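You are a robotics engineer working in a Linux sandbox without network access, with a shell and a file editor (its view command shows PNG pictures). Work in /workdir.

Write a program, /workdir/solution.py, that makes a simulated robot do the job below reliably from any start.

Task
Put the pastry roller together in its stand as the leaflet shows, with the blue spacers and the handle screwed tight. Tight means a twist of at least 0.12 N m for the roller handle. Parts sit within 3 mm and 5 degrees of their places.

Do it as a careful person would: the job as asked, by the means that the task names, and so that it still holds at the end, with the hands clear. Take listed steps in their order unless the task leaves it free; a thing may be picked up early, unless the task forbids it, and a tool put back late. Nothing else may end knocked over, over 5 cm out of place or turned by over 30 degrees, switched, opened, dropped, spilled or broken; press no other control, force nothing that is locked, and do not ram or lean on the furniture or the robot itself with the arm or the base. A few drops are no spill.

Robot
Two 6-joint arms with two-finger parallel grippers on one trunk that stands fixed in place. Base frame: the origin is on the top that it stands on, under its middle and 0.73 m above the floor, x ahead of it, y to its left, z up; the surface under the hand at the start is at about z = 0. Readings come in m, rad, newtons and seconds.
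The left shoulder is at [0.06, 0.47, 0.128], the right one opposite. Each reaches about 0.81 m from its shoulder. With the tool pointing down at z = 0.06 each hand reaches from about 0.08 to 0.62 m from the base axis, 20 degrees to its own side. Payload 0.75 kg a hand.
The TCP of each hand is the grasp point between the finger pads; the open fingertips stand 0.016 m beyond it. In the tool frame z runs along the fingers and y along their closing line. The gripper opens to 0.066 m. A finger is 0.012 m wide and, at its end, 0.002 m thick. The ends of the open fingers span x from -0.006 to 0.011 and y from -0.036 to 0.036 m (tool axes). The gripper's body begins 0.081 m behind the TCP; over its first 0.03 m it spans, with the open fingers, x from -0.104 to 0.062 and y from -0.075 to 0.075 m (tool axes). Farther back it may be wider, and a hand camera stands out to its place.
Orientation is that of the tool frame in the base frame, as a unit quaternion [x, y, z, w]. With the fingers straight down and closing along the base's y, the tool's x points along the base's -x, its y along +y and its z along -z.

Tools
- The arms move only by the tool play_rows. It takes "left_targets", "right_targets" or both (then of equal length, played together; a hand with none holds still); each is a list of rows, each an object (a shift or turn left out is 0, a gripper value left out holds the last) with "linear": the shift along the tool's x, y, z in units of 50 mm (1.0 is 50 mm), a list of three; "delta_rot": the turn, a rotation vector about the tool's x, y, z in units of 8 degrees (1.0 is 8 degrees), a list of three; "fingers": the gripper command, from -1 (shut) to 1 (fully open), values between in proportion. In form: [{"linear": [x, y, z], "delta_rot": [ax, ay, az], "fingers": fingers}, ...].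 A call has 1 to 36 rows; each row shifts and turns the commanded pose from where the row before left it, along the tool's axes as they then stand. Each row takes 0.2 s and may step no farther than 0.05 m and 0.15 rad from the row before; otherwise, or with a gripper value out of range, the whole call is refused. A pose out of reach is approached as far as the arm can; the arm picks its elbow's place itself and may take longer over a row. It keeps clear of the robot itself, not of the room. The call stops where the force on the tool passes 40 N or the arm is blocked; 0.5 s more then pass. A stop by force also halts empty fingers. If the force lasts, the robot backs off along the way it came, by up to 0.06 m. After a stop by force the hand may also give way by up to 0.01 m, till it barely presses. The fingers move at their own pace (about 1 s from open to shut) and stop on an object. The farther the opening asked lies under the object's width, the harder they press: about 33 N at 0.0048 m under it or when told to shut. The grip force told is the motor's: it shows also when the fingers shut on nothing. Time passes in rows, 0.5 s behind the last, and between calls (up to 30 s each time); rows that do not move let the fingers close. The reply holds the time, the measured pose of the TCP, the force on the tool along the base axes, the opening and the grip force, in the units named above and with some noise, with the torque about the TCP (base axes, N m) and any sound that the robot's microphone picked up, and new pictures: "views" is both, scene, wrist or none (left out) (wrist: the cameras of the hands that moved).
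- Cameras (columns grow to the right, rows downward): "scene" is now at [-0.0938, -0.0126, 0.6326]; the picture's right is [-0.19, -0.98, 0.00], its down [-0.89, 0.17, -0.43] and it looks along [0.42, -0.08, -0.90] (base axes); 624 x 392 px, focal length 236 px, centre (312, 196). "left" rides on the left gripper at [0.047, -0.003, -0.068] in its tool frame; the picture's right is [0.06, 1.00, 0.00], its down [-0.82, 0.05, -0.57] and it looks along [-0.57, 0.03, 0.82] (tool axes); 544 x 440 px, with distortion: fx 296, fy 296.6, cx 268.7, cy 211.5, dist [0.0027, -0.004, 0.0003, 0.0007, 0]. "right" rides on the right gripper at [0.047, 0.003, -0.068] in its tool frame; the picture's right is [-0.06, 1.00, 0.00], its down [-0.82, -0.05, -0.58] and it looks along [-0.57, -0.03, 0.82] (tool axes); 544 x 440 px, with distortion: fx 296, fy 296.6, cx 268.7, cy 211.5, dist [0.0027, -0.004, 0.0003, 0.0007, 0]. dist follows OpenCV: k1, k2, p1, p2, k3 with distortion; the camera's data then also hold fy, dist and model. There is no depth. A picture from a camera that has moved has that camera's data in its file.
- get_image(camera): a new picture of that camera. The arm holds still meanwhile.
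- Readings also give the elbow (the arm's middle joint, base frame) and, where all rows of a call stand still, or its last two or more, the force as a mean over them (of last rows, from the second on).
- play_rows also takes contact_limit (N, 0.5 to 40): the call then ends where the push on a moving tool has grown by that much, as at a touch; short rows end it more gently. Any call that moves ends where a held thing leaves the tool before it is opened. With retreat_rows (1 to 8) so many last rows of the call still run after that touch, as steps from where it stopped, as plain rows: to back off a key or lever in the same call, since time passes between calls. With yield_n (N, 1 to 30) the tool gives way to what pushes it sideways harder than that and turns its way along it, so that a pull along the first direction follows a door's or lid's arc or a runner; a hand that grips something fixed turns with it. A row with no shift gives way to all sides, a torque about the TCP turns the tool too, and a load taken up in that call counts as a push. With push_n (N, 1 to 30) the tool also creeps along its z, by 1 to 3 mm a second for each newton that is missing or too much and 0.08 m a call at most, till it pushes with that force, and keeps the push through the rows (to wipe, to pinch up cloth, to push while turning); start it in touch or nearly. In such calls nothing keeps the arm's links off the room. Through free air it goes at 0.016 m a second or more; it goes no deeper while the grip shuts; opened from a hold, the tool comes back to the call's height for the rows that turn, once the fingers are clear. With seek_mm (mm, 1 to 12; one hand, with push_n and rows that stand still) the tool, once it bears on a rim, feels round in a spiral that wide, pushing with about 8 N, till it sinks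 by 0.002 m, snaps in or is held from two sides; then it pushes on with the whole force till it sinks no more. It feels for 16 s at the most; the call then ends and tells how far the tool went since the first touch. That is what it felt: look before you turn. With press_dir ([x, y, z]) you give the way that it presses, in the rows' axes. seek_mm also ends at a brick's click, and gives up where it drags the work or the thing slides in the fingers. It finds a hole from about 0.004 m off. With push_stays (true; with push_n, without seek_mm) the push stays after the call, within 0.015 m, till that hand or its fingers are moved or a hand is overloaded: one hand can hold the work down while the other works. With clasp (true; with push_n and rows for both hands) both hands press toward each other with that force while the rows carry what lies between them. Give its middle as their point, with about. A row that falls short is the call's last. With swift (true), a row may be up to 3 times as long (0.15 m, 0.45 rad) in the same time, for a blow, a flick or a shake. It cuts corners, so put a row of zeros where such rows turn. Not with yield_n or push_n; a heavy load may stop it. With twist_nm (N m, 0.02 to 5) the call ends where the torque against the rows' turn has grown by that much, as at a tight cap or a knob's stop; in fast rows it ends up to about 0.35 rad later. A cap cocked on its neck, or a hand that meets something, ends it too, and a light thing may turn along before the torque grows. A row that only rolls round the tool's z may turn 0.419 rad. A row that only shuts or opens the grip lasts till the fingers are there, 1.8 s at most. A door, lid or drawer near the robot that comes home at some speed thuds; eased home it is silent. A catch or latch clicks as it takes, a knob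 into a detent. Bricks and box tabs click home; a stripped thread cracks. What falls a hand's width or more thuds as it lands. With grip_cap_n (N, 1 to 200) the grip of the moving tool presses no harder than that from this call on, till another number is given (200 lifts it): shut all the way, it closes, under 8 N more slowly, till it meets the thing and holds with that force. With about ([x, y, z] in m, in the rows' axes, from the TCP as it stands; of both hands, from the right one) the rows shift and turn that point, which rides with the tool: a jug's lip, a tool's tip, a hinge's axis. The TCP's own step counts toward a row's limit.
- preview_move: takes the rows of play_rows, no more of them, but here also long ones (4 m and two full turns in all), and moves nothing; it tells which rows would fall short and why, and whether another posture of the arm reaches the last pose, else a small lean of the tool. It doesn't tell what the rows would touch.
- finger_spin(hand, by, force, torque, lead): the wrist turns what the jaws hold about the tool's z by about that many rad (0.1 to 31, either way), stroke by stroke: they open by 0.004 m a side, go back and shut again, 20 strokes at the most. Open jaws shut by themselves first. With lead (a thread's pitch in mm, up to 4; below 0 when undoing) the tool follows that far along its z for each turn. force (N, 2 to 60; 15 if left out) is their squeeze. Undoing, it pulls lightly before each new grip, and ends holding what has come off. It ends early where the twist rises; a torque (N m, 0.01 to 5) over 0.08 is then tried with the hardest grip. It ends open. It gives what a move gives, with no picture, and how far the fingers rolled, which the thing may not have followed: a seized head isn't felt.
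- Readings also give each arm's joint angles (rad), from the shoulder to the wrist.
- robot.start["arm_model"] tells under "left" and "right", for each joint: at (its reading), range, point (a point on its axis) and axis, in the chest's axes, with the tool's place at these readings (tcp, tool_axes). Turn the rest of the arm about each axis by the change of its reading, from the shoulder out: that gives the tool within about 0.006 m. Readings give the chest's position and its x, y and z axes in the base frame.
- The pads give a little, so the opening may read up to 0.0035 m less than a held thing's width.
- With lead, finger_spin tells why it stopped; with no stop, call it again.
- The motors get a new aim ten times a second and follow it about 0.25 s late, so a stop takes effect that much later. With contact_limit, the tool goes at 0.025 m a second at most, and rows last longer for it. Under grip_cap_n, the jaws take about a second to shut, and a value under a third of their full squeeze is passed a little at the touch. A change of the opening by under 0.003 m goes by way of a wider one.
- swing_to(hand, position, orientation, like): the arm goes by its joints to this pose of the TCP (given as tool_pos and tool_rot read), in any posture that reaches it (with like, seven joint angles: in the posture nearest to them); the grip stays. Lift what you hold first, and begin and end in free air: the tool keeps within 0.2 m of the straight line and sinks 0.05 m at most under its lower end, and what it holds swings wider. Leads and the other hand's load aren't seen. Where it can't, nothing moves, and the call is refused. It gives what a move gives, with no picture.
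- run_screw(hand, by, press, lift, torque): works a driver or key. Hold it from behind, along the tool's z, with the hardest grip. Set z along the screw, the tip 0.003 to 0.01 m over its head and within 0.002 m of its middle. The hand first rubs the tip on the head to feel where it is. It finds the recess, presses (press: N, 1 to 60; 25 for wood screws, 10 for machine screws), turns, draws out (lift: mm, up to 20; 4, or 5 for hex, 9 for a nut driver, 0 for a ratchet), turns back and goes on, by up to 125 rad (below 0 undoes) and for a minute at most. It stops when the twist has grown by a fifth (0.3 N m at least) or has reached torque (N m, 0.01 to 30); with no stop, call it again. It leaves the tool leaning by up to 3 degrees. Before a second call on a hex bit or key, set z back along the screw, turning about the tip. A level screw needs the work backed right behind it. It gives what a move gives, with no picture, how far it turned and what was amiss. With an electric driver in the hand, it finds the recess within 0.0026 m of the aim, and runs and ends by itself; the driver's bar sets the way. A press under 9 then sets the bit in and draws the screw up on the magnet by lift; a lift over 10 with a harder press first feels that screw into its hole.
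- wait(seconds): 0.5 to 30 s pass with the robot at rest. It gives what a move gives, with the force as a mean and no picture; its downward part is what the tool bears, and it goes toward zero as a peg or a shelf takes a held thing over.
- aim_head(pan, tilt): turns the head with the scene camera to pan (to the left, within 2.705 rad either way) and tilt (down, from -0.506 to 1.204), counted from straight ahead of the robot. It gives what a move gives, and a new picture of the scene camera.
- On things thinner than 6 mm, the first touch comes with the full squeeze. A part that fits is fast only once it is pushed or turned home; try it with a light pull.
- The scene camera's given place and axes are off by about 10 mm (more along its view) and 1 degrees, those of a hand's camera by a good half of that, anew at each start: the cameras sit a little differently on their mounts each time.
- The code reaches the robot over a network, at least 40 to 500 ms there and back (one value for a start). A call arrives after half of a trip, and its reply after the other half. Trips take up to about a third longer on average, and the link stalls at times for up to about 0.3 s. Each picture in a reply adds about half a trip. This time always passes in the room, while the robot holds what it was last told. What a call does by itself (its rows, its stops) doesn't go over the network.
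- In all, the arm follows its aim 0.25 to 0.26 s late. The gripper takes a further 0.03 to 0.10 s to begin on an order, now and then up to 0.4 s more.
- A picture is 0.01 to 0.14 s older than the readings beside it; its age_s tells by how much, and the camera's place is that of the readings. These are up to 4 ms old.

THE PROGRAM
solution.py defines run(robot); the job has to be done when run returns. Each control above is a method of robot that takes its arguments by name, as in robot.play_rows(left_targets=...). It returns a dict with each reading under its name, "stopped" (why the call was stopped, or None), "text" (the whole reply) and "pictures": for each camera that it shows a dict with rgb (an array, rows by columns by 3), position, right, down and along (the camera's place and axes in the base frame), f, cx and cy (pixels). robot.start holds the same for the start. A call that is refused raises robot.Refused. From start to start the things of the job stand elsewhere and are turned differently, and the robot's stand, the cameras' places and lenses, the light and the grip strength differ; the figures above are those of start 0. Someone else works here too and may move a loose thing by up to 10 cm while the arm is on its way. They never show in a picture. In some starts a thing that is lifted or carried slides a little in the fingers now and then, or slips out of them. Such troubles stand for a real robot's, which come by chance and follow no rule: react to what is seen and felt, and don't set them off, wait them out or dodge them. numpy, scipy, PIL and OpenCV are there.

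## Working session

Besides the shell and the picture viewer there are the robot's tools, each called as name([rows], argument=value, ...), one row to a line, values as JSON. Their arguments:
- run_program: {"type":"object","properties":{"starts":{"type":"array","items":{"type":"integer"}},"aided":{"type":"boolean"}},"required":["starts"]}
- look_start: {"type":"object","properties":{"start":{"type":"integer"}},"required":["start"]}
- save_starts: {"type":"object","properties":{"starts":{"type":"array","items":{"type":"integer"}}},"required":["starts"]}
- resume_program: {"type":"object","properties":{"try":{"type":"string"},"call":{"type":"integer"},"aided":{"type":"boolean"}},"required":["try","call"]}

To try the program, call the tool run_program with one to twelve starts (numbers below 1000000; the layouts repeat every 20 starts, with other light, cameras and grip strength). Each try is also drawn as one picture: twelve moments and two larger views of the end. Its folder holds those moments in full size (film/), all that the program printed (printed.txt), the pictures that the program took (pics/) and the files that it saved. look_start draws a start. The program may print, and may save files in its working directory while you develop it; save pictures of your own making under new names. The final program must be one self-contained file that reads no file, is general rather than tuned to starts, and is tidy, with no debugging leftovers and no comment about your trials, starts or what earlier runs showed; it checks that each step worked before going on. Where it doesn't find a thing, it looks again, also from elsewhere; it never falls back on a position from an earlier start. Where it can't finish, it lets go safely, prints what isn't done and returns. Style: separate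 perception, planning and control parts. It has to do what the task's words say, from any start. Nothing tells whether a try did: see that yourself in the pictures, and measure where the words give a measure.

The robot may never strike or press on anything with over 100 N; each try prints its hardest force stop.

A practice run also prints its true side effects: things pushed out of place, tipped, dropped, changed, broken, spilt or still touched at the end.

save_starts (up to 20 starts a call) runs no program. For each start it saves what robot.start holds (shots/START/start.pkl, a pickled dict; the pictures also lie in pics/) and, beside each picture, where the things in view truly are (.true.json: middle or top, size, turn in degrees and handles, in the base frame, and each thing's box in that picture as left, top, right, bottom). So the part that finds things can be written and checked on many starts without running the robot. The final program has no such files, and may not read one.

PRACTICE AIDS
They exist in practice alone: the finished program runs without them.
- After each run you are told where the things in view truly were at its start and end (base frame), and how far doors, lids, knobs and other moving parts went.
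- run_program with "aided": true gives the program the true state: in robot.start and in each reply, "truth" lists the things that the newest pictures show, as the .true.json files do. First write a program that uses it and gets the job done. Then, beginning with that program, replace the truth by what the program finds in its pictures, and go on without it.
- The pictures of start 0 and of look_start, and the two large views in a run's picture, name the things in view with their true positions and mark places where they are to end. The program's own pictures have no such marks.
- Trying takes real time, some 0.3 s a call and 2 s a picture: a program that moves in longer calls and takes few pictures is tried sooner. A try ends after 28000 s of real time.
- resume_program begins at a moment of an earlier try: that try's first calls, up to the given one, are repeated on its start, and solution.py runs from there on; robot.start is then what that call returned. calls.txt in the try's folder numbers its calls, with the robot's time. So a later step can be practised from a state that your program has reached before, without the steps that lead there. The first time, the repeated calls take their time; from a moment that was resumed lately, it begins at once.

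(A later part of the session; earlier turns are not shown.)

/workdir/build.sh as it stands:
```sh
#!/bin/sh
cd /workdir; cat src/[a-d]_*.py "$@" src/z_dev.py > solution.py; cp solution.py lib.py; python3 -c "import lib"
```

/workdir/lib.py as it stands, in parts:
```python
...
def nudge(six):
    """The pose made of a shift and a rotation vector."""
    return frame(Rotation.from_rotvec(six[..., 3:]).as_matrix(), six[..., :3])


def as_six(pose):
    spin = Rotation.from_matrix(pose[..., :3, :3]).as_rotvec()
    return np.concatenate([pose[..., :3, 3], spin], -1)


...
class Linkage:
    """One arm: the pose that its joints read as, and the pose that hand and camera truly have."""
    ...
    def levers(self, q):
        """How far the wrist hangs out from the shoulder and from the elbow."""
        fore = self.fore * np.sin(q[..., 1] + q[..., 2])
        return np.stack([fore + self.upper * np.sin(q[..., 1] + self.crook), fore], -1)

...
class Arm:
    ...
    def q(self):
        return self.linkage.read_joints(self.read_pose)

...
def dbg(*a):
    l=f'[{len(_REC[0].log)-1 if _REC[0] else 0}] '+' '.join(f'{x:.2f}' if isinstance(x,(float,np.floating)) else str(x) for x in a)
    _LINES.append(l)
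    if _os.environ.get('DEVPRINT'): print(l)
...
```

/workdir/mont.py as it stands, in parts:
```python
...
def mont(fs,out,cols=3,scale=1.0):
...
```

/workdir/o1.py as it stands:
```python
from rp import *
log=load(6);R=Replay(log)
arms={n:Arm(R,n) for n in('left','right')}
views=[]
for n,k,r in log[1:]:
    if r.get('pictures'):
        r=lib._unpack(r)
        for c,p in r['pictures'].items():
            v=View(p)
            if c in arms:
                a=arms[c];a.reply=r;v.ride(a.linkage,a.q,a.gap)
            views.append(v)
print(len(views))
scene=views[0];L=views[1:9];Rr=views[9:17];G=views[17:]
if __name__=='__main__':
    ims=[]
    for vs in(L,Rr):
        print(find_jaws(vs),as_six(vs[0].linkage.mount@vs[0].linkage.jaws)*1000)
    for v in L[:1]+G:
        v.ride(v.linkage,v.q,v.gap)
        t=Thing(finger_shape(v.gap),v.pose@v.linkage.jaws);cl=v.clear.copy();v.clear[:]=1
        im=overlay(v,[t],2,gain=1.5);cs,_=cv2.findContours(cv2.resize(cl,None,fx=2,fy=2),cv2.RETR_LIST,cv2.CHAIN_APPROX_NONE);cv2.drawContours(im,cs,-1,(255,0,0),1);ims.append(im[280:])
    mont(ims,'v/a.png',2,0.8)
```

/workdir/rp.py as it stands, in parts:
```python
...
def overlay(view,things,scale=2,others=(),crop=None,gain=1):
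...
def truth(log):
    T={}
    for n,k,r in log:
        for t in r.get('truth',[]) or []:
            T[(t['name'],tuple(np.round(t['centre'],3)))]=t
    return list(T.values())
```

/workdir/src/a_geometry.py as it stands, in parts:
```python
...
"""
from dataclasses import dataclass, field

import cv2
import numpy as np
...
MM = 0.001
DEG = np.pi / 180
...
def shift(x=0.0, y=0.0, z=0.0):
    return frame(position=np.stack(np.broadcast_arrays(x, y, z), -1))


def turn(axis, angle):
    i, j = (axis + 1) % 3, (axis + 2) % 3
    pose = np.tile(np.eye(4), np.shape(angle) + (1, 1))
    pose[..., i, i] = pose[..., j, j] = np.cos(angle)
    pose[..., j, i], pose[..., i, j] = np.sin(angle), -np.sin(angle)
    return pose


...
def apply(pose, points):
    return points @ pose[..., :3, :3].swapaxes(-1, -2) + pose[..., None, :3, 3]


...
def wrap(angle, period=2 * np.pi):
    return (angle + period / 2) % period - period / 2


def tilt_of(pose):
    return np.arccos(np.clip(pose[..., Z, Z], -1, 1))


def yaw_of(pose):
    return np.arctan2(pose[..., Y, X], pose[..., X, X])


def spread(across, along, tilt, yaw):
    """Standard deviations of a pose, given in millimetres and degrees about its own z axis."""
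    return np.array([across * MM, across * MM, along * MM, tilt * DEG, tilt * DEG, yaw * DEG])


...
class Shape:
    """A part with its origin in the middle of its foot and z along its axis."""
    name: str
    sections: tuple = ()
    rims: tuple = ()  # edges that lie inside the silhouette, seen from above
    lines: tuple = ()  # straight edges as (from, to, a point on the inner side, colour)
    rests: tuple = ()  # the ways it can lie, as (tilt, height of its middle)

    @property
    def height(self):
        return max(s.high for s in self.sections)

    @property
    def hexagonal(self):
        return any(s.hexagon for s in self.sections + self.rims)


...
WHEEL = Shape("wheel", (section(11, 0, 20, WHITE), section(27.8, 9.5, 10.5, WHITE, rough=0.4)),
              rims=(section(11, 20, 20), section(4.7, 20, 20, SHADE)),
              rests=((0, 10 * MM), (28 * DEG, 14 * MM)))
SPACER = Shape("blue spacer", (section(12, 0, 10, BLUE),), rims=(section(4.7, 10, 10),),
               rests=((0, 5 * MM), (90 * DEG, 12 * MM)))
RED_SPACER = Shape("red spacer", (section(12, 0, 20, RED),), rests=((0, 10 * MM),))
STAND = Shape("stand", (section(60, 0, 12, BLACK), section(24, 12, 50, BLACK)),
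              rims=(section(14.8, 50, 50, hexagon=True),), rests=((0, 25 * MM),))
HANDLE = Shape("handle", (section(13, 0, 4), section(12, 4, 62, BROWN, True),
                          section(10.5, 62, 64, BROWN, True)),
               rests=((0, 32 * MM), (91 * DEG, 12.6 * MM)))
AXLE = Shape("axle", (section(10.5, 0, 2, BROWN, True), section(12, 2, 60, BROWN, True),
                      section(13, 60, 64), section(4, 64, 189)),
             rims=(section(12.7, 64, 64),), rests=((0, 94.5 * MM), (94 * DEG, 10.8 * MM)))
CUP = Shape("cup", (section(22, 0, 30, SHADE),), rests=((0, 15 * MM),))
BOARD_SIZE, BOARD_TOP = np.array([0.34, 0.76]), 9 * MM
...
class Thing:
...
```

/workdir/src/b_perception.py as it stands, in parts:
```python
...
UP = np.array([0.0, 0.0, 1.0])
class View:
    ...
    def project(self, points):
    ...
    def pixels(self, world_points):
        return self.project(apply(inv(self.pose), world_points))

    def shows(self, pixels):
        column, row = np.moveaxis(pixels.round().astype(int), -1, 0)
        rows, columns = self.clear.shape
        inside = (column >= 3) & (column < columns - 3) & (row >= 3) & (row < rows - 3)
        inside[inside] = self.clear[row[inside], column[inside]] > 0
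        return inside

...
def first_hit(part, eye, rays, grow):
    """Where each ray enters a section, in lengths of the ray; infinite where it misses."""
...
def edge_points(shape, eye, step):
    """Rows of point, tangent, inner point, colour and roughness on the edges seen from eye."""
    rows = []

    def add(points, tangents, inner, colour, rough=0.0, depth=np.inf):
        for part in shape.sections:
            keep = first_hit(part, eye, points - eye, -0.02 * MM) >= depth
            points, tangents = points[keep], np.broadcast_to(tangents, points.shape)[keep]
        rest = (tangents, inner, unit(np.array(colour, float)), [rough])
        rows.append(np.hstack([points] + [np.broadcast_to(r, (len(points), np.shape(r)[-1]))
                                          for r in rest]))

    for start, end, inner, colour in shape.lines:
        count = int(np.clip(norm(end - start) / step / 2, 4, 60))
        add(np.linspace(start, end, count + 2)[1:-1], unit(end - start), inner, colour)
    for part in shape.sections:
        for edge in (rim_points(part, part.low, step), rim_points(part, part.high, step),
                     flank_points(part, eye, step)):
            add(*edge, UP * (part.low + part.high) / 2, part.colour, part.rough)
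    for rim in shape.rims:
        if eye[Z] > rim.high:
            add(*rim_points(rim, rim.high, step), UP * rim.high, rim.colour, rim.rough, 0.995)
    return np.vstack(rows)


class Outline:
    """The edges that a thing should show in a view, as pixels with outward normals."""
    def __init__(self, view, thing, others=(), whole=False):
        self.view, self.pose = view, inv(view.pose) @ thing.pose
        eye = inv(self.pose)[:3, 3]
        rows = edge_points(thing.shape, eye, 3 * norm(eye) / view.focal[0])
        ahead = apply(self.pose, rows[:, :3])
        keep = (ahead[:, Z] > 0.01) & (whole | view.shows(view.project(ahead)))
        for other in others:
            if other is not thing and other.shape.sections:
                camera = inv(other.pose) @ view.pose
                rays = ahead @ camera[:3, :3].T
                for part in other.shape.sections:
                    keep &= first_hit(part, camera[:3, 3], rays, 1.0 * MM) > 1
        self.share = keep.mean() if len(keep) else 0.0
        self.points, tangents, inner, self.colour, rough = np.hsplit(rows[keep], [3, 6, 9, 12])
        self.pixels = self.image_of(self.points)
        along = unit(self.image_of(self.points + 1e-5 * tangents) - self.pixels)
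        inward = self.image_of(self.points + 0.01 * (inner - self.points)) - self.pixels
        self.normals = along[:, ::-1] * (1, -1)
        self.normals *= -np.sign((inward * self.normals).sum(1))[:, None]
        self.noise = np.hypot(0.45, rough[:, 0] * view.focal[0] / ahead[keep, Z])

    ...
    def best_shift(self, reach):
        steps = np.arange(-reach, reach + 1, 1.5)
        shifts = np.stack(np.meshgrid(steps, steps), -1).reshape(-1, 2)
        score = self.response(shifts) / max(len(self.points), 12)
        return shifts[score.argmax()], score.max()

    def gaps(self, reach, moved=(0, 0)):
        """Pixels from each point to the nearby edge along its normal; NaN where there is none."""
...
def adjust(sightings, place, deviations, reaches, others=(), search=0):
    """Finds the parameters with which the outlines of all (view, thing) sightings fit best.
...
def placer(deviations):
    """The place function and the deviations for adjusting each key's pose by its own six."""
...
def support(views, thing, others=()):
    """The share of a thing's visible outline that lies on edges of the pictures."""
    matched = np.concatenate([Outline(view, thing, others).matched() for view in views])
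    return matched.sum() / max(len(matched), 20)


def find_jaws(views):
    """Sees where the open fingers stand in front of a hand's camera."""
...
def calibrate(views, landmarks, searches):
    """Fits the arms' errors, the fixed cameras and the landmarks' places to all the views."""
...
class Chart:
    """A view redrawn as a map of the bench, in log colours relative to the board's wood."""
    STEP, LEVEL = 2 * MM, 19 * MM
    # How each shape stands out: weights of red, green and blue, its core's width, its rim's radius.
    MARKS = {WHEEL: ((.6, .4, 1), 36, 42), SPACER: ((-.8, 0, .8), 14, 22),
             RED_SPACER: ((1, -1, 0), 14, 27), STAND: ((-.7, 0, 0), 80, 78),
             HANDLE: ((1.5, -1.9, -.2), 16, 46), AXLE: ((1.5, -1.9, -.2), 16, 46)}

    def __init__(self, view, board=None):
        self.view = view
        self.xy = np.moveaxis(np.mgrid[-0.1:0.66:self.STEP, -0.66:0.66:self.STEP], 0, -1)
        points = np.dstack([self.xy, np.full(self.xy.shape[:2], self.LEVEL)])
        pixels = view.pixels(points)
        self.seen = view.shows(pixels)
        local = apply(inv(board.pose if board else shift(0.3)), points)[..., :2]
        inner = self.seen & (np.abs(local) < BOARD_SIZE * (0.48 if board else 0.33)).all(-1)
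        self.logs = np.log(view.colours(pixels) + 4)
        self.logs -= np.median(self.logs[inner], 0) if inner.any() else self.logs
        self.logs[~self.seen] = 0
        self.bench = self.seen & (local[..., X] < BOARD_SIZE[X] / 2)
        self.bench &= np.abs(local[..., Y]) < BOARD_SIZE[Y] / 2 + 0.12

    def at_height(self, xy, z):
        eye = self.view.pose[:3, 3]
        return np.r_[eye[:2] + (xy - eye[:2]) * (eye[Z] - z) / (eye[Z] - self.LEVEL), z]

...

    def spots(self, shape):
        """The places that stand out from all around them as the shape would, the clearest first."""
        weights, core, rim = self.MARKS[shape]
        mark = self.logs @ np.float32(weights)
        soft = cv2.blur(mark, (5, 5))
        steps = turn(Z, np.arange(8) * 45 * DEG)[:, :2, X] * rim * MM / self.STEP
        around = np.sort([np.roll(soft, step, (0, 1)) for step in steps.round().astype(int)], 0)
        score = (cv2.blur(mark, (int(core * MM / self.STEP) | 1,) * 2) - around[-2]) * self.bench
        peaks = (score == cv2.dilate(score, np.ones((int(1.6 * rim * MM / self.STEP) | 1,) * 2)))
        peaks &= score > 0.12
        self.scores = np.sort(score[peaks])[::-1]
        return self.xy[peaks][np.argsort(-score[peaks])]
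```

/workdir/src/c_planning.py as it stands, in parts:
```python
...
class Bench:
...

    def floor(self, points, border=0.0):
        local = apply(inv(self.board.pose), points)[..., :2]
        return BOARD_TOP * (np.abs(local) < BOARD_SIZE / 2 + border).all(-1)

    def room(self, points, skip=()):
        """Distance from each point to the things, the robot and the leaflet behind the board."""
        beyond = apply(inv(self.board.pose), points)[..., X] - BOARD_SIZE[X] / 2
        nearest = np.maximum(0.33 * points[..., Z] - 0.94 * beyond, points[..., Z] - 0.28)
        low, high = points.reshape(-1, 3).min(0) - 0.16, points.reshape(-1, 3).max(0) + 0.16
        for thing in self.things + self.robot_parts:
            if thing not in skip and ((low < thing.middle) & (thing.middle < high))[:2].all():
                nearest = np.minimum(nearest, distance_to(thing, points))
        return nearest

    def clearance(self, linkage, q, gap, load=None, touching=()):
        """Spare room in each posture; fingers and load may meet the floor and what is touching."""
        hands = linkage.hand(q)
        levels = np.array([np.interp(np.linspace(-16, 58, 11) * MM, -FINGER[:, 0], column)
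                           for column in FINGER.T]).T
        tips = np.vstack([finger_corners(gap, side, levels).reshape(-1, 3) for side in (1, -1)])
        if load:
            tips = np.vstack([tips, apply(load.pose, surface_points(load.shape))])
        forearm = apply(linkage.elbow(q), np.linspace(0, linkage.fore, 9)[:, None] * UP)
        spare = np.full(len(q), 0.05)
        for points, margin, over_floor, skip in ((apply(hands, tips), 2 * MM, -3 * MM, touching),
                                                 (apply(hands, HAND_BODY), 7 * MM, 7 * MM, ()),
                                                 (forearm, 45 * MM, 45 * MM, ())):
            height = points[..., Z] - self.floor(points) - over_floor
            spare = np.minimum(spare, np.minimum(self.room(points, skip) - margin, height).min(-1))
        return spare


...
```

View /workdir/v/a.png

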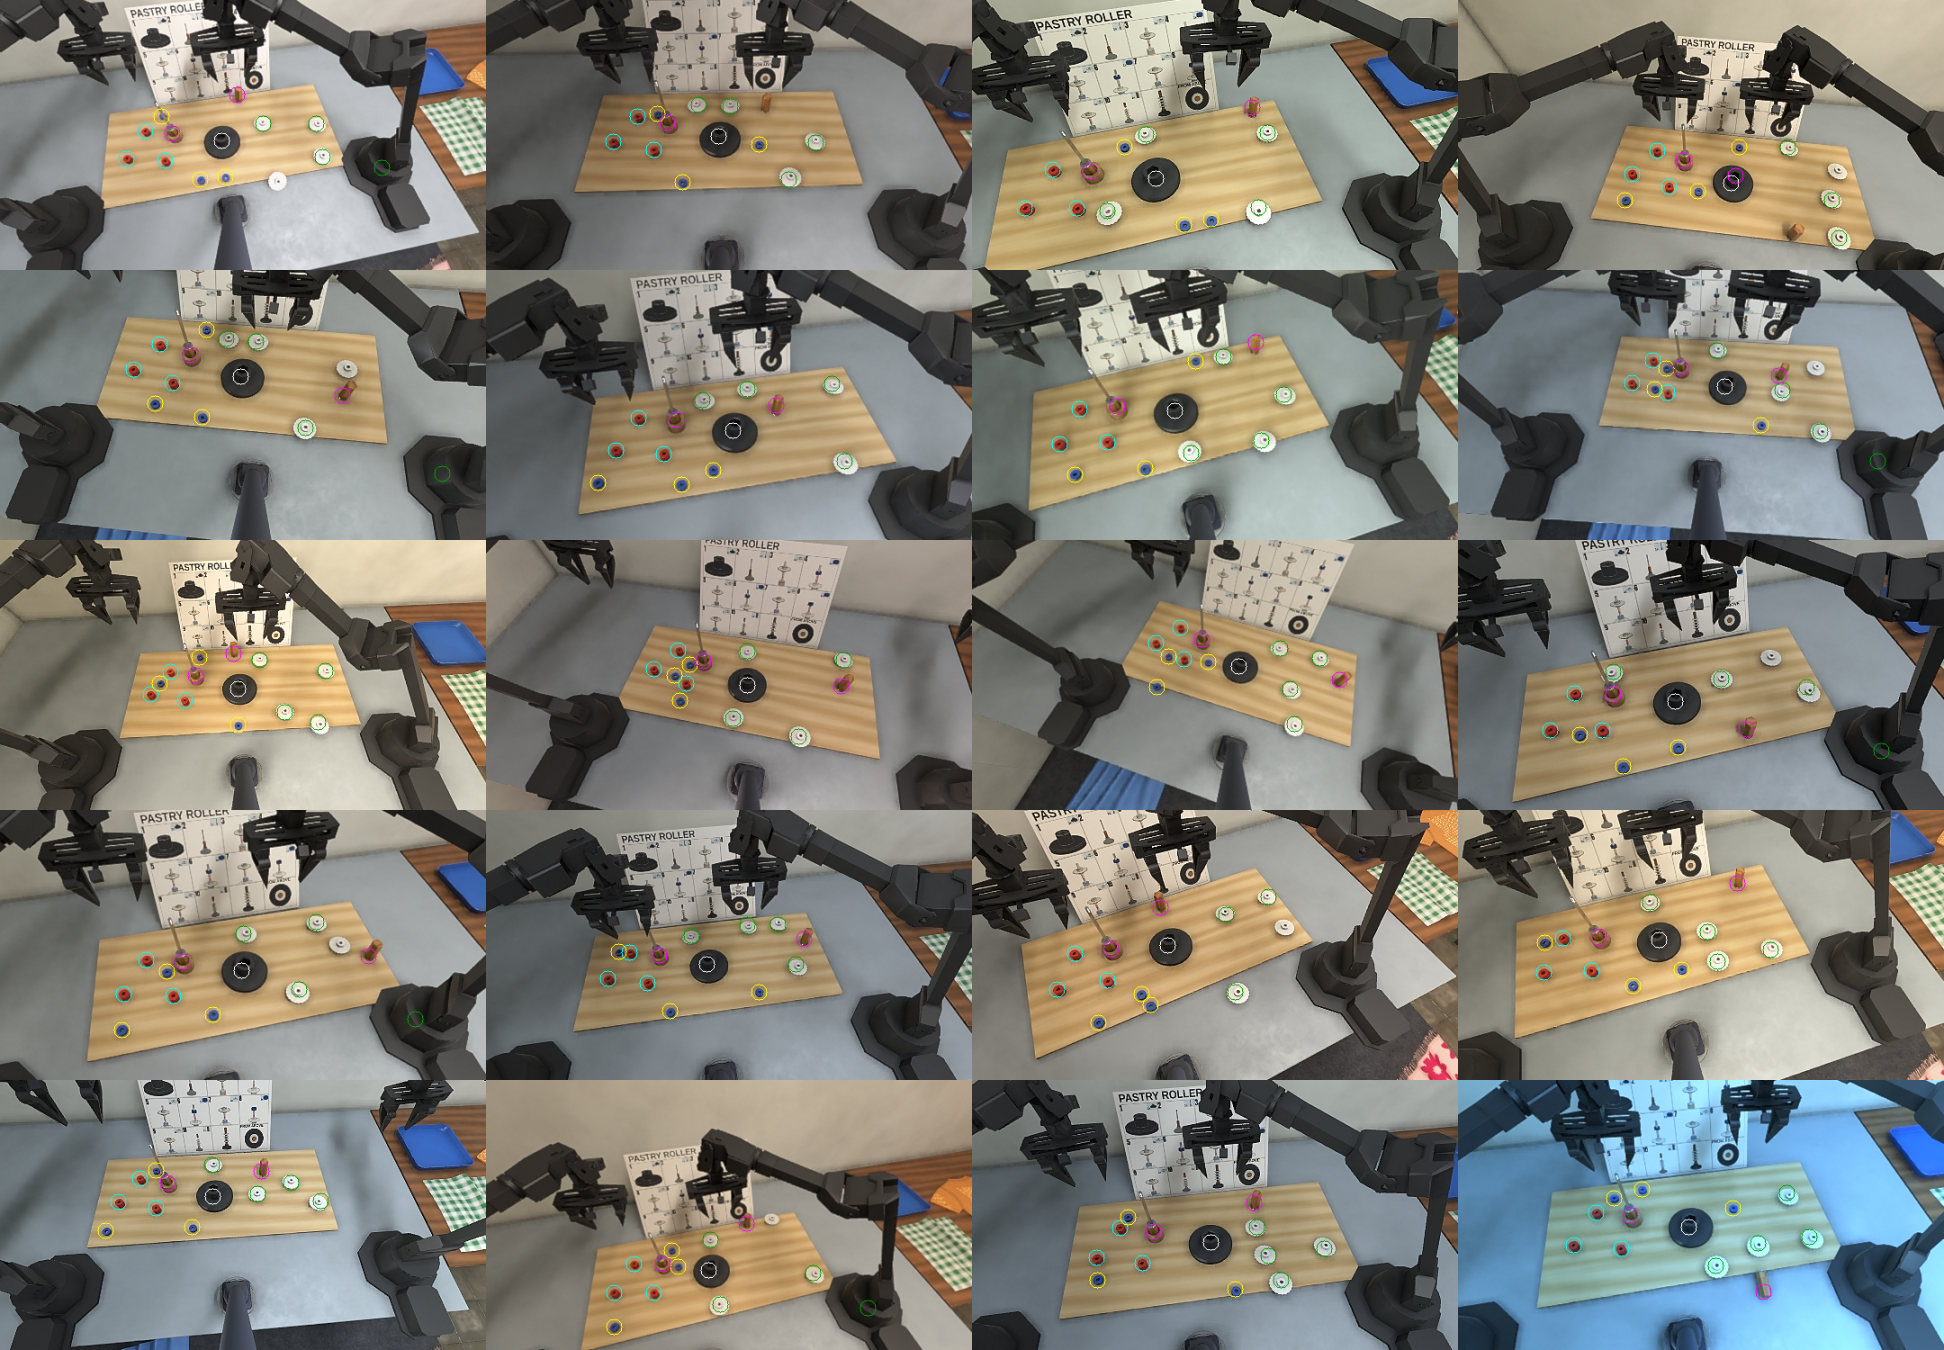

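```bash
cd /workdir; python3 - <<'E'
s=open('src/b_perception.py').read()
s=s.replace("HANDLE: ((1.5, -1.9, -.2), 16, 46), AXLE: ((1.5, -1.9, -.2), 16, 46)}","HANDLE: ((2, -2.2, 0), 16, 46), AXLE: ((2, -2.2, 0), 16, 46)}")
s=s.replace("mark = self.logs @ np.float32(weights)\n","mark = np.maximum(self.logs @ np.float32(weights), 0)\n")
s=s.replace("        self.scores = np.sort(score[peaks])[::-1]\n","")
s=s.replace("        self.view = view\n        self.xy","        self.view, self.floor = view, board and partial(floor_at, board)\n        self.xy")
s=s.replace("    def spots(self, shape):",'''    def blank(self, thing):
        """Takes a known thing off the map."""
        near = norm(self.xy - thing.middle[:2], axis=-1) < 0.2
        local = apply(inv(thing.pose), np.vstack([self.view.pose[:3, 3],
                                                  np.insert(self.xy[near], Z, self.LEVEL, 1)]))
        near[near] = np.isfinite([first_hit(part, local[0], local[1:] - local[0], 3 * MM)
                                  for part in thing.shape.sections]).any(0)
        self.logs[near], self.bench[near] = 0, False

    def spots(self, shape):''')
s+='''
    def guesses(self, shape, xy):
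        """For each way the shape can rest at a spot, the poses that suit the picture best."""
        for tilt, height in shape.rests:
            scored = []
            for yaw in np.arange(0, 360 if tilt else 60 if shape.hexagonal else 1, 15) * DEG:
                pose = turn(Z, yaw) @ turn(Y, tilt) @ shift(z=-shape.rests[0][1])
                middle = self.at_height(xy, self.floor(np.r_[xy, 0]) + height)
                outline = Outline(self.view, Thing(shape, shift(*middle) @ pose), whole=True)
                offset, score = outline.best_shift(9 * MM * outline.scale)
                middle = self.view.point_at(self.view.pixels(middle)[0] + offset, middle[Z])
                scored.append((-score, yaw, Thing(shape, shift(*middle) @ pose)))
            yield from (thing for *_, thing in sorted(scored)[:3])


def floor_at(board, points):
    local = (points - board.pose[:3, 3]) @ board.pose[:3, :2]
    return BOARD_TOP * (np.abs(local) < BOARD_SIZE / 2).all(-1)


def refine(thing, views, others, reaches=(5, 3, 2), search=0):
    """Fits a resting thing to the views and returns how well they bear it out."""
    loose = spread(3, 6, 6, 2 * thing.shape.hexagonal)
    if thing.upright:
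        loose = spread(8, 0.3, 1.5 * (thing.shape is AXLE), 8 * thing.shape.hexagonal)
    adjust([(view, thing) for view in views], *placer({thing: loose}), reaches, others, search)
    return support(views, thing, others)


def find(shape, count, charts, known):
    """Up to count things of a shape, beside the known ones, that the charts' views agree on."""
    found = []
    for chart in charts:
        for thing in known + found:
            chart.blank(thing)
        scored = []
        for xy in chart.spots(shape)[:count - len(found) + 1]:
            guesses = list(chart.guesses(shape, xy))
            views = [c.view for c in charts if Outline(c.view, guesses[0], known).share > 0.6]
            views = sorted(views, key=lambda view: norm(view.pose[:2, 3] - xy))[:4] or [chart.view]
            scores = [refine(guess, views, known) - 0.08 * (not guess.upright) for guess in guesses]
            scored.append((max(scores), guesses[np.argmax(scores)]))
            dbg("find", shape.name, xy * 1000, np.array(scores), len(views))
        scored.sort(key=lambda pair: -pair[0])
        found += [thing for score, thing in scored if score > 0.45][:count - len(found)]
        if len(found) == count:
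            break
    return found


'''
s=s.replace('''    def shows(self, pixels):''','''    def point_at(self, pixel, z):
        """Where a pixel's ray meets the level z."""
        ray = np.r_[(pixel - self.centre) / self.focal, 1]
        ray[:2] += (pixel - self.project(ray)) / self.focal
        ray = self.pose[:3, :3] @ ray
        return self.pose[:3, 3] + ray * (z - self.pose[Z, 3]) / ray[Z]

    def shows(self, pixels):''')
s=s.replace("        rows = edge_points(thing.shape, eye, 3 * norm(eye) / view.focal[0])","        self.scale = view.focal[0] / norm(eye - UP * thing.shape.height / 2)\n        rows = edge_points(thing.shape, eye, 3 / self.scale)")
open('src/b_perception.py','w').write(s)
s=open('src/a_geometry.py').read()
s=s.replace("from dataclasses import dataclass, field\n","from dataclasses import dataclass, field\nfrom functools import partial\n")
s=s.replace("max(s.high for s in self.sections)","max((part.high for part in self.sections), default=0)")
s=s.replace("rests=((0, 94.5 * MM), (94 * DEG, 10.8 * MM)))","rests=((0, 32 * MM), (92 * DEG, 13 * MM)))")
s=s.replace("as (tilt, height of its middle)","as (tilt, height of its coloured part's middle)")
open('src/a_geometry.py','w').write(s)
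s=open('src/c_planning.py').read()
a=s.index("    def floor(self");b=s.index("    def room(")
s=s[:a]+s[b:]
s=s.replace("self.floor(points)","floor_at(self.board, points)")
open('src/c_planning.py','w').write(s)
E
./build.sh exp1.py
cat > o5.py <<'E'
from o1 import *
import time
t=time.time()
for vs in(L,Rr): find_jaws(vs)
print(time.time()-t)
board=Chart(scene).board();ch=Chart(scene,board);known=[]
for sh,n in((STAND,1),(RED_SPACER,3),(SPACER,3),(WHEEL,4)):
    known+=find(sh,n,[ch],known)
print(time.time()-t)
lm=[board]+[k for k in known if k.upright];V=[scene]+L+Rr
print(calibrate(V,lm,(45,15,0)),time.time()-t)
for a in arms.values(): print(a.linkage.errors*1000)
T=truth(log)
def cmp(k):
    tt=min(T,key=lambda t:norm(t['centre']-k.middle));print(k.shape.name,(k.middle-tt['centre'])*1000,round(tilt_of(k.pose)/DEG,1),round(wrap(yaw_of(k.pose)/DEG-tt['yaw'],60),1))
for k in lm: cmp(k)
mont([overlay(v,lm,1,lm) for v in V[1:]],'v/a.png',4,.9)
charts=[Chart(v,board) for v in V];known=[];print(time.time()-t)
for sh,n in((STAND,1),(RED_SPACER,3),(SPACER,3),(WHEEL,4),(AXLE,1),(HANDLE,1)):
    known+=find(sh,n,charts,known)
print(time.time()-t)
for k in known: cmp(k)
E
python3 o5.py
```

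```text
22
0.4890737533569336
[0] find stand [298.  -8.] [0.91 0.91 0.93] 1
[0] find stand [ 16. -16.] [0.42 0.28 0.4 ] 1
[0] find red spacer [282. 294.] [1.] 1
[0] find red spacer [254. 176.] [1.] 1
[0] find red spacer [372. 240.] [1.] 1
[0] find red spacer [ 454. -286.] [0.71] 1
[0] find blue spacer [188. 258.] [0.85 0.92 0.92 0.92] 1
[0] find blue spacer [158.  94.] [0.72 0.92 0.92 0.92] 1
[0] find blue spacer [ 452. -102.] [0.58 0.87 0.92 0.92] 1
[0] find blue spacer [380. 154.] [0.59 0.92 0.87 0.92] 1
[0] find wheel [164. -18.] [0.7  0.62 0.63 0.62] 1
[0] find wheel [ 156. -206.] [0.7  0.62 0.63 0.62] 1
[0] find wheel [ 446. -188.] [0.68 0.61 0.59 0.58] 1
[0] find wheel [ 266. -306.] [0.69 0.62 0.56 0.57] 1
[0] find wheel [ 164. -368.] [0.2  0.26 0.24 0.34] 1
1.5172934532165527
0.9651162790697675 4.533709764480591
[  5.98  -4.68   1.33   0.11  -6.48   0.22   4.27  10.78   3.54  -8.54 -23.13  -2.53 -11.96  -3.49  -1.85   1.79   3.08   6.43   2.31   1.73]
[  3.38  -5.18   0.13  -2.1   -3.94   0.23   4.33   1.9  -32.04 -10.4  -37.28 -41.05   4.22  98.55  -2.43  -5.04  -2.06  -5.63   1.    -4.77]
board [  9.71  -4.66 -11.  ] 0.0 -29.9
stand [10.08 -5.04  0.02] 0.0 0.3
red spacer [ 9.3  -5.13 -0.  ] 0.0 -30.0
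red spacer [ 9.58 -5.11 -0.  ] 0.0 -30.0
red spacer [ 9.52 -4.73  0.  ] 0.0 -30.0
wheel [10.03 -5.29  0.02] 0.0 19.0
wheel [10.32 -5.09  0.03] 0.0 21.0
wheel [10.48 -4.81  0.02] 0.0 7.0
wheel [ 9.97 -4.59  0.01] 0.0 1.0
5.7377448081970215
[0] find stand [292.  -4.] [0.9  0.89 0.9 ] 4
[0] find stand [ 14. -10.] [0.32 0.32 0.31] 3
[0] find red spacer [282. 298.] [1.] 4
[0] find red spacer [254. 180.] [0.95] 4
[0] find red spacer [372. 242.] [0.92] 4
[0] find red spacer [ 444. -282.] [0.45] 4
[0] find blue spacer [190. 262.] [0.96 0.5  0.46 0.54] 4
[0] find blue spacer [156. 100.] [1.   0.4  0.37 0.41] 4
[0] find blue spacer [ 444. -100.] [1.   0.91 0.9  0.92] 4
[0] find blue spacer [378. 156.] [ 0.2  -0.08 -0.08 -0.08] 4
[0] find wheel [162. -12.] [0.97 0.97 0.98 0.97] 4
[0] find wheel [ 148. -198.] [0.99 0.99 0.99 0.99] 4
[0] find wheel [ 434. -182.] [0.99 0.74 0.52 0.98] 4
[0] find wheel [ 256. -300.] [0.99 0.99 0.99 0.99] 4
[0] find wheel [ 156. -358.] [0.21 0.11 0.13 0.13] 4
[0] find axle [350. 146.] [0.78 0.31 0.75 0.21 0.21 0.14] 4
[0] find axle [ 460. -296.] [0.58 0.57 0.6  0.13 0.29 0.16] 4
[0] find handle [ 460. -296.] [0.77 0.84 0.79 0.28 0.41 0.2 ] 4
9.596354722976685
stand [ 9.98 -5.21  0.11] 0.0 2.3
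red spacer [ 9.28 -5.12  0.31] 0.0 -30.0
red spacer [ 9.49 -4.95 -0.03] 0.0 -30.0
red spacer [ 9.55 -4.68  0.02] 0.0 -30.0
blue spacer [ 9.73 -5.32 -0.08] 0.0 -16.0
blue spacer [ 9.87 -4.83 -0.12] 0.0 -1.0
blue spacer [ 9.24 -5.21  0.33] 0.0 -28.0
wheel [10.6  -5.18  0.1 ] 1.3 20.7
wheel [ 9.82 -4.56  0.33] 0.0 1.0
wheel [10.77 -4.93  0.25] 1.5 -23.1
wheel [10.07 -5.37  0.2 ] 1.4 3.7
axle [ 9.23 -4.97 -0.21] 0.2 11.3
handle [10.5  -4.49  0.05] 0.0 -0.5
```

```bash
cd /workdir; python3 - <<'E'
s=open('src/b_perception.py').read()
s=s.replace("        if eye[Z] > rim.high:","        if eye[Z] > rim.high and rim.radius > 1.1 * step:")
s=s.replace("""        return self.xy[peaks][np.argsort(-score[peaks])]""","""        return sorted(zip(score[peaks], self.xy[peaks]), key=lambda spot: -spot[0])""")
s=s.replace("for xy in chart.spots(shape)[:count - len(found) + 1]:","for contrast, xy in chart.spots(shape)[:count - len(found) + 1]:")
s=s.replace("[refine(guess, views, known) - 0.08 * (not guess.upright) for guess in guesses]","[(1 if guess.upright else 0.88) * refine(guess, views, known) for guess in guesses]")
s=s.replace("""            scored.append((max(scores), guesses[np.argmax(scores)]))
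""","""            if max(scores) > 0.5:
                scored.append((max(scores) + 0.3 * contrast, guesses[np.argmax(scores)]))
""")
s=s.replace("[thing for score, thing in scored if score > 0.45][:count - len(found)]","[thing for _, thing in scored[:count - len(found)]]")
open('src/b_perception.py','w').write(s)
E
./build.sh exp1.py
cat > o6.py <<'E'
import os;os.environ['DEVPRINT']=''
from o1 import *
mode=int(sys.argv[1])
if mode:
    Linkage.ERROR_SPREAD=np.r_[Linkage.ERROR_SPREAD,.003,.003,.003,.02]
    def camera(self,q,errors=None):
        errors = self.errors if errors is None else errors
        true = q + errors[6:12]
        true[..., 1:3] += errors[12:14] * self.levers(q)
        true[...,4]+=errors[23]*np.sin(q[...,1]+q[...,2]+q[...,4])
        foot = shift(*self.shoulder[:2]);base = foot @ nudge(errors[:6]) @ inv(foot)
        t=true
        P=(shift(*self.shoulder) @ turn(Z, t[..., 0]) @shift(errors[22])@ turn(Y, t[..., 1] + self.crook)
                @ shift(z=self.upper+errors[20]) @ turn(Y, t[..., 2] - self.crook)@ shift(z=self.fore+errors[21]) @ turn(Z, t[..., 3]) @ turn(Y, t[..., 4])
                @ shift(z=self.palm) @ turn(Z, t[..., 5]))
        return base @ P @ self.mount @ nudge(errors[14:20])
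    Linkage.camera=camera
    for a in arms.values():a.linkage.errors=np.zeros(24)
for vs in(L,Rr): find_jaws(vs)
board=Chart(scene).board();ch=Chart(scene,board);known=[]
for sh,n in((STAND,1),(RED_SPACER,3),(SPACER,3),(WHEEL,4)):
    known+=find(sh,n,[ch],known)
lm=[board]+[k for k in known if k.upright];V=[scene]+L+Rr
print(len(lm),calibrate(V,lm,(45,15,0)))
for a in arms.values(): print(a.linkage.errors*1000)
for v in V[1:]:
    g=np.concatenate([(lambda o:o.gaps(2)/o.noise*.45)(Outline(v,t,lm)) for t in lm]);p0=v.pose
    adjust([(v,t) for t in lm],*placer({v:spread(5,5,1,1)}),(2,2,2),lm)
    g2=np.concatenate([(lambda o:o.gaps(2)/o.noise*.45)(Outline(v,t,lm)) for t in lm])
    print(len(g),np.nanmedian(abs(g)).round(2),np.nanmedian(abs(g2)).round(2),as_six(inv(p0@v.linkage.jaws)@v.pose@v.linkage.jaws)*1000)
for t in lm:
    print(t.shape.name,np.array([np.nanmedian(Outline(v,t,lm).gaps(2)) for v in V if Outline(v,t,lm).share>.3]))
E
python3 o6.py 0; python3 o6.py 1 | head -20
```

```text
22
8 1.0
[  5.67  -3.73   1.09  -0.3   -7.19   0.14   2.62  10.93   1.93  -9.02 -23.15  -1.73 -12.86   1.62  -1.71   1.97   3.25   7.11   2.15   1.72]
[  1.24  -4.54   0.56  -1.78  -4.3    0.16   3.26   3.6  -31.12 -11.14 -37.36 -40.29   3.29  94.26  -2.47  -5.29  -2.61  -6.13   1.15  -4.55]
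350 0.33 0.31 [-0.37 -0.17 -0.11  0.13  1.07 -0.14]
250 0.25 0.3 [-0.35 -0.05  0.02 -0.33  0.81 -0.96]
287 0.35 0.34 [ 1.12 -0.73  1.22 -3.45 -4.2   1.06]
341 0.56 0.37 [ 0.77 -0.65  0.25 -2.43 -2.16 -2.1 ]
292 0.37 0.29 [ 0.12  0.63  0.08  1.89 -1.04  0.33]
300 0.41 0.37 [ 0.06 -0.06 -0.12  0.   -0.7   0.47]
324 0.36 0.37 [-0.37  0.31 -0.05  1.09  0.5   0.71]
322 0.4 0.35 [ 0.26 -0.2  -0.06 -0.87  0.11 -0.43]
268 0.31 0.28 [-0.13 -0.45 -0.68 -1.77  2.24 -1.2 ]
386 0.37 0.35 [ 0.37  0.05  0.   -0.3  -0.56  0.71]
383 0.36 0.38 [-0.47  0.14 -0.21 -0.27  0.6   0.92]
237 0.35 0.28 [ 0.01  0.13 -0.34 -0.1   0.88  0.87]
349 0.34 0.27 [ 0.75  0.58  0.49  0.58 -1.71 -0.43]
199 0.44 0.31 [-0.38 -0.45 -0.07 -0.16 -0.12 -1.22]
265 0.41 0.28 [-0.27 -0.24 -0.39  0.43  0.96 -0.89]
265 0.23 0.26 [ 0.14  0.01  0.14 -0.01  0.3  -1.57]
board [-0.05 -0.57 -0.4  -0.39 -0.41 -0.59 -0.36 -0.66 -0.37 -0.26 -0.35 -0.42 -0.03 -0.52 -0.5  -0.47]
stand [-0.3  -0.12 -0.09 -0.3  -0.49 -0.11 -0.24 -0.38 -0.27 -0.13 -0.38 -0.43 -0.1  -0.32 -0.08 -0.1  -0.08]
red spacer [-0.31 -0.4  -0.29 -0.25 -0.27 -0.32 -0.29 -0.32]
red spacer [-0.4  -0.18 -0.35 -0.29 -0.15 -0.18 -0.36 -0.23 -0.33 -0.38 -0.39 -0.26]
red spacer [-0.28 -0.29 -0.46 -0.46 -0.33 -0.25 -0.19 -0.37 -0.29 -0.19]
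blue spacer [-0.35 -0.38 -0.06 -0.18 -0.45 -0.3  -0.43]
blue spacer [-0.27 -0.29 -0.21 -0.14 -0.22 -0.4  -0.33 -0.22 -0.36 -0.36 -0.31 -0.39 -0.17]
blue spacer [-0.33 -0.19 -0.29 -0.44 -0.43 -0.42 -0.42 -0.13 -0.34 -0.28 -0.15 -0.17]
22
8 1.0
[  5.97  -3.31   0.85   0.24  -6.48   0.1    1.9    8.47   1.63  -8.83 -24.24  -3.03 -10.24  10.21  -1.85   2.05   2.79   6.53   2.12   1.53   0.32  -0.14   0.05  -2.88]
[  1.02  -5.73  -0.26  -1.54  -4.63   0.22   4.38   0.34 -22.14 -10.97 -35.7  -39.43   9.58  64.02  -2.17  -5.49  -0.88  -5.49   0.87  -4.66   1.94   1.71  -0.41  -0.4 ]
350 0.34 0.3 [-0.42  0.04 -0.1   0.3   0.61  0.44]
250 0.21 0.28 [-0.28  0.33 -0.12  0.68  1.39  0.09]
288 0.33 0.32 [ 1.04 -0.8   1.12 -3.4  -4.06  1.23]
341 0.45 0.35 [ 0.58 -0.77  0.3  -2.38 -1.87 -1.77]
292 0.35 0.28 [ 0.24  0.59 -0.01  1.55 -0.9   0.44]
300 0.38 0.36 [-0.02  0.03 -0.2   0.4   0.11 -0.14]
325 0.37 0.36 [-0.37  0.13 -0.01 -0.26  0.68  1.28]
322 0.37 0.33 [ 0.2  -0.14  0.   -0.34 -0.14 -0.58]
268 0.32 0.29 [ 0.1  -0.37 -0.3  -1.26  1.   -1.28]
386 0.37 0.34 [ 0.73  0.46  0.03  0.32 -0.83  0.76]
383 0.35 0.37 [-0.69 -0.33  0.2  -1.03  0.31  0.93]
237 0.38 0.29 [ 0.48  0.26 -0.33  0.46 -0.37  0.47]
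349 0.29 0.26 [ 0.25  0.4   1.03  0.74 -1.78 -0.74]
198 0.41 0.33 [-0.09 -0.62  0.11 -1.3  -0.51 -0.67]
265 0.38 0.29 [ 0.03 -0.36 -0.15 -0.   -0.05 -0.65]
265 0.25 0.24 [-0.09 -0.16 -0.44 -0.83  1.38 -1.6 ]
```

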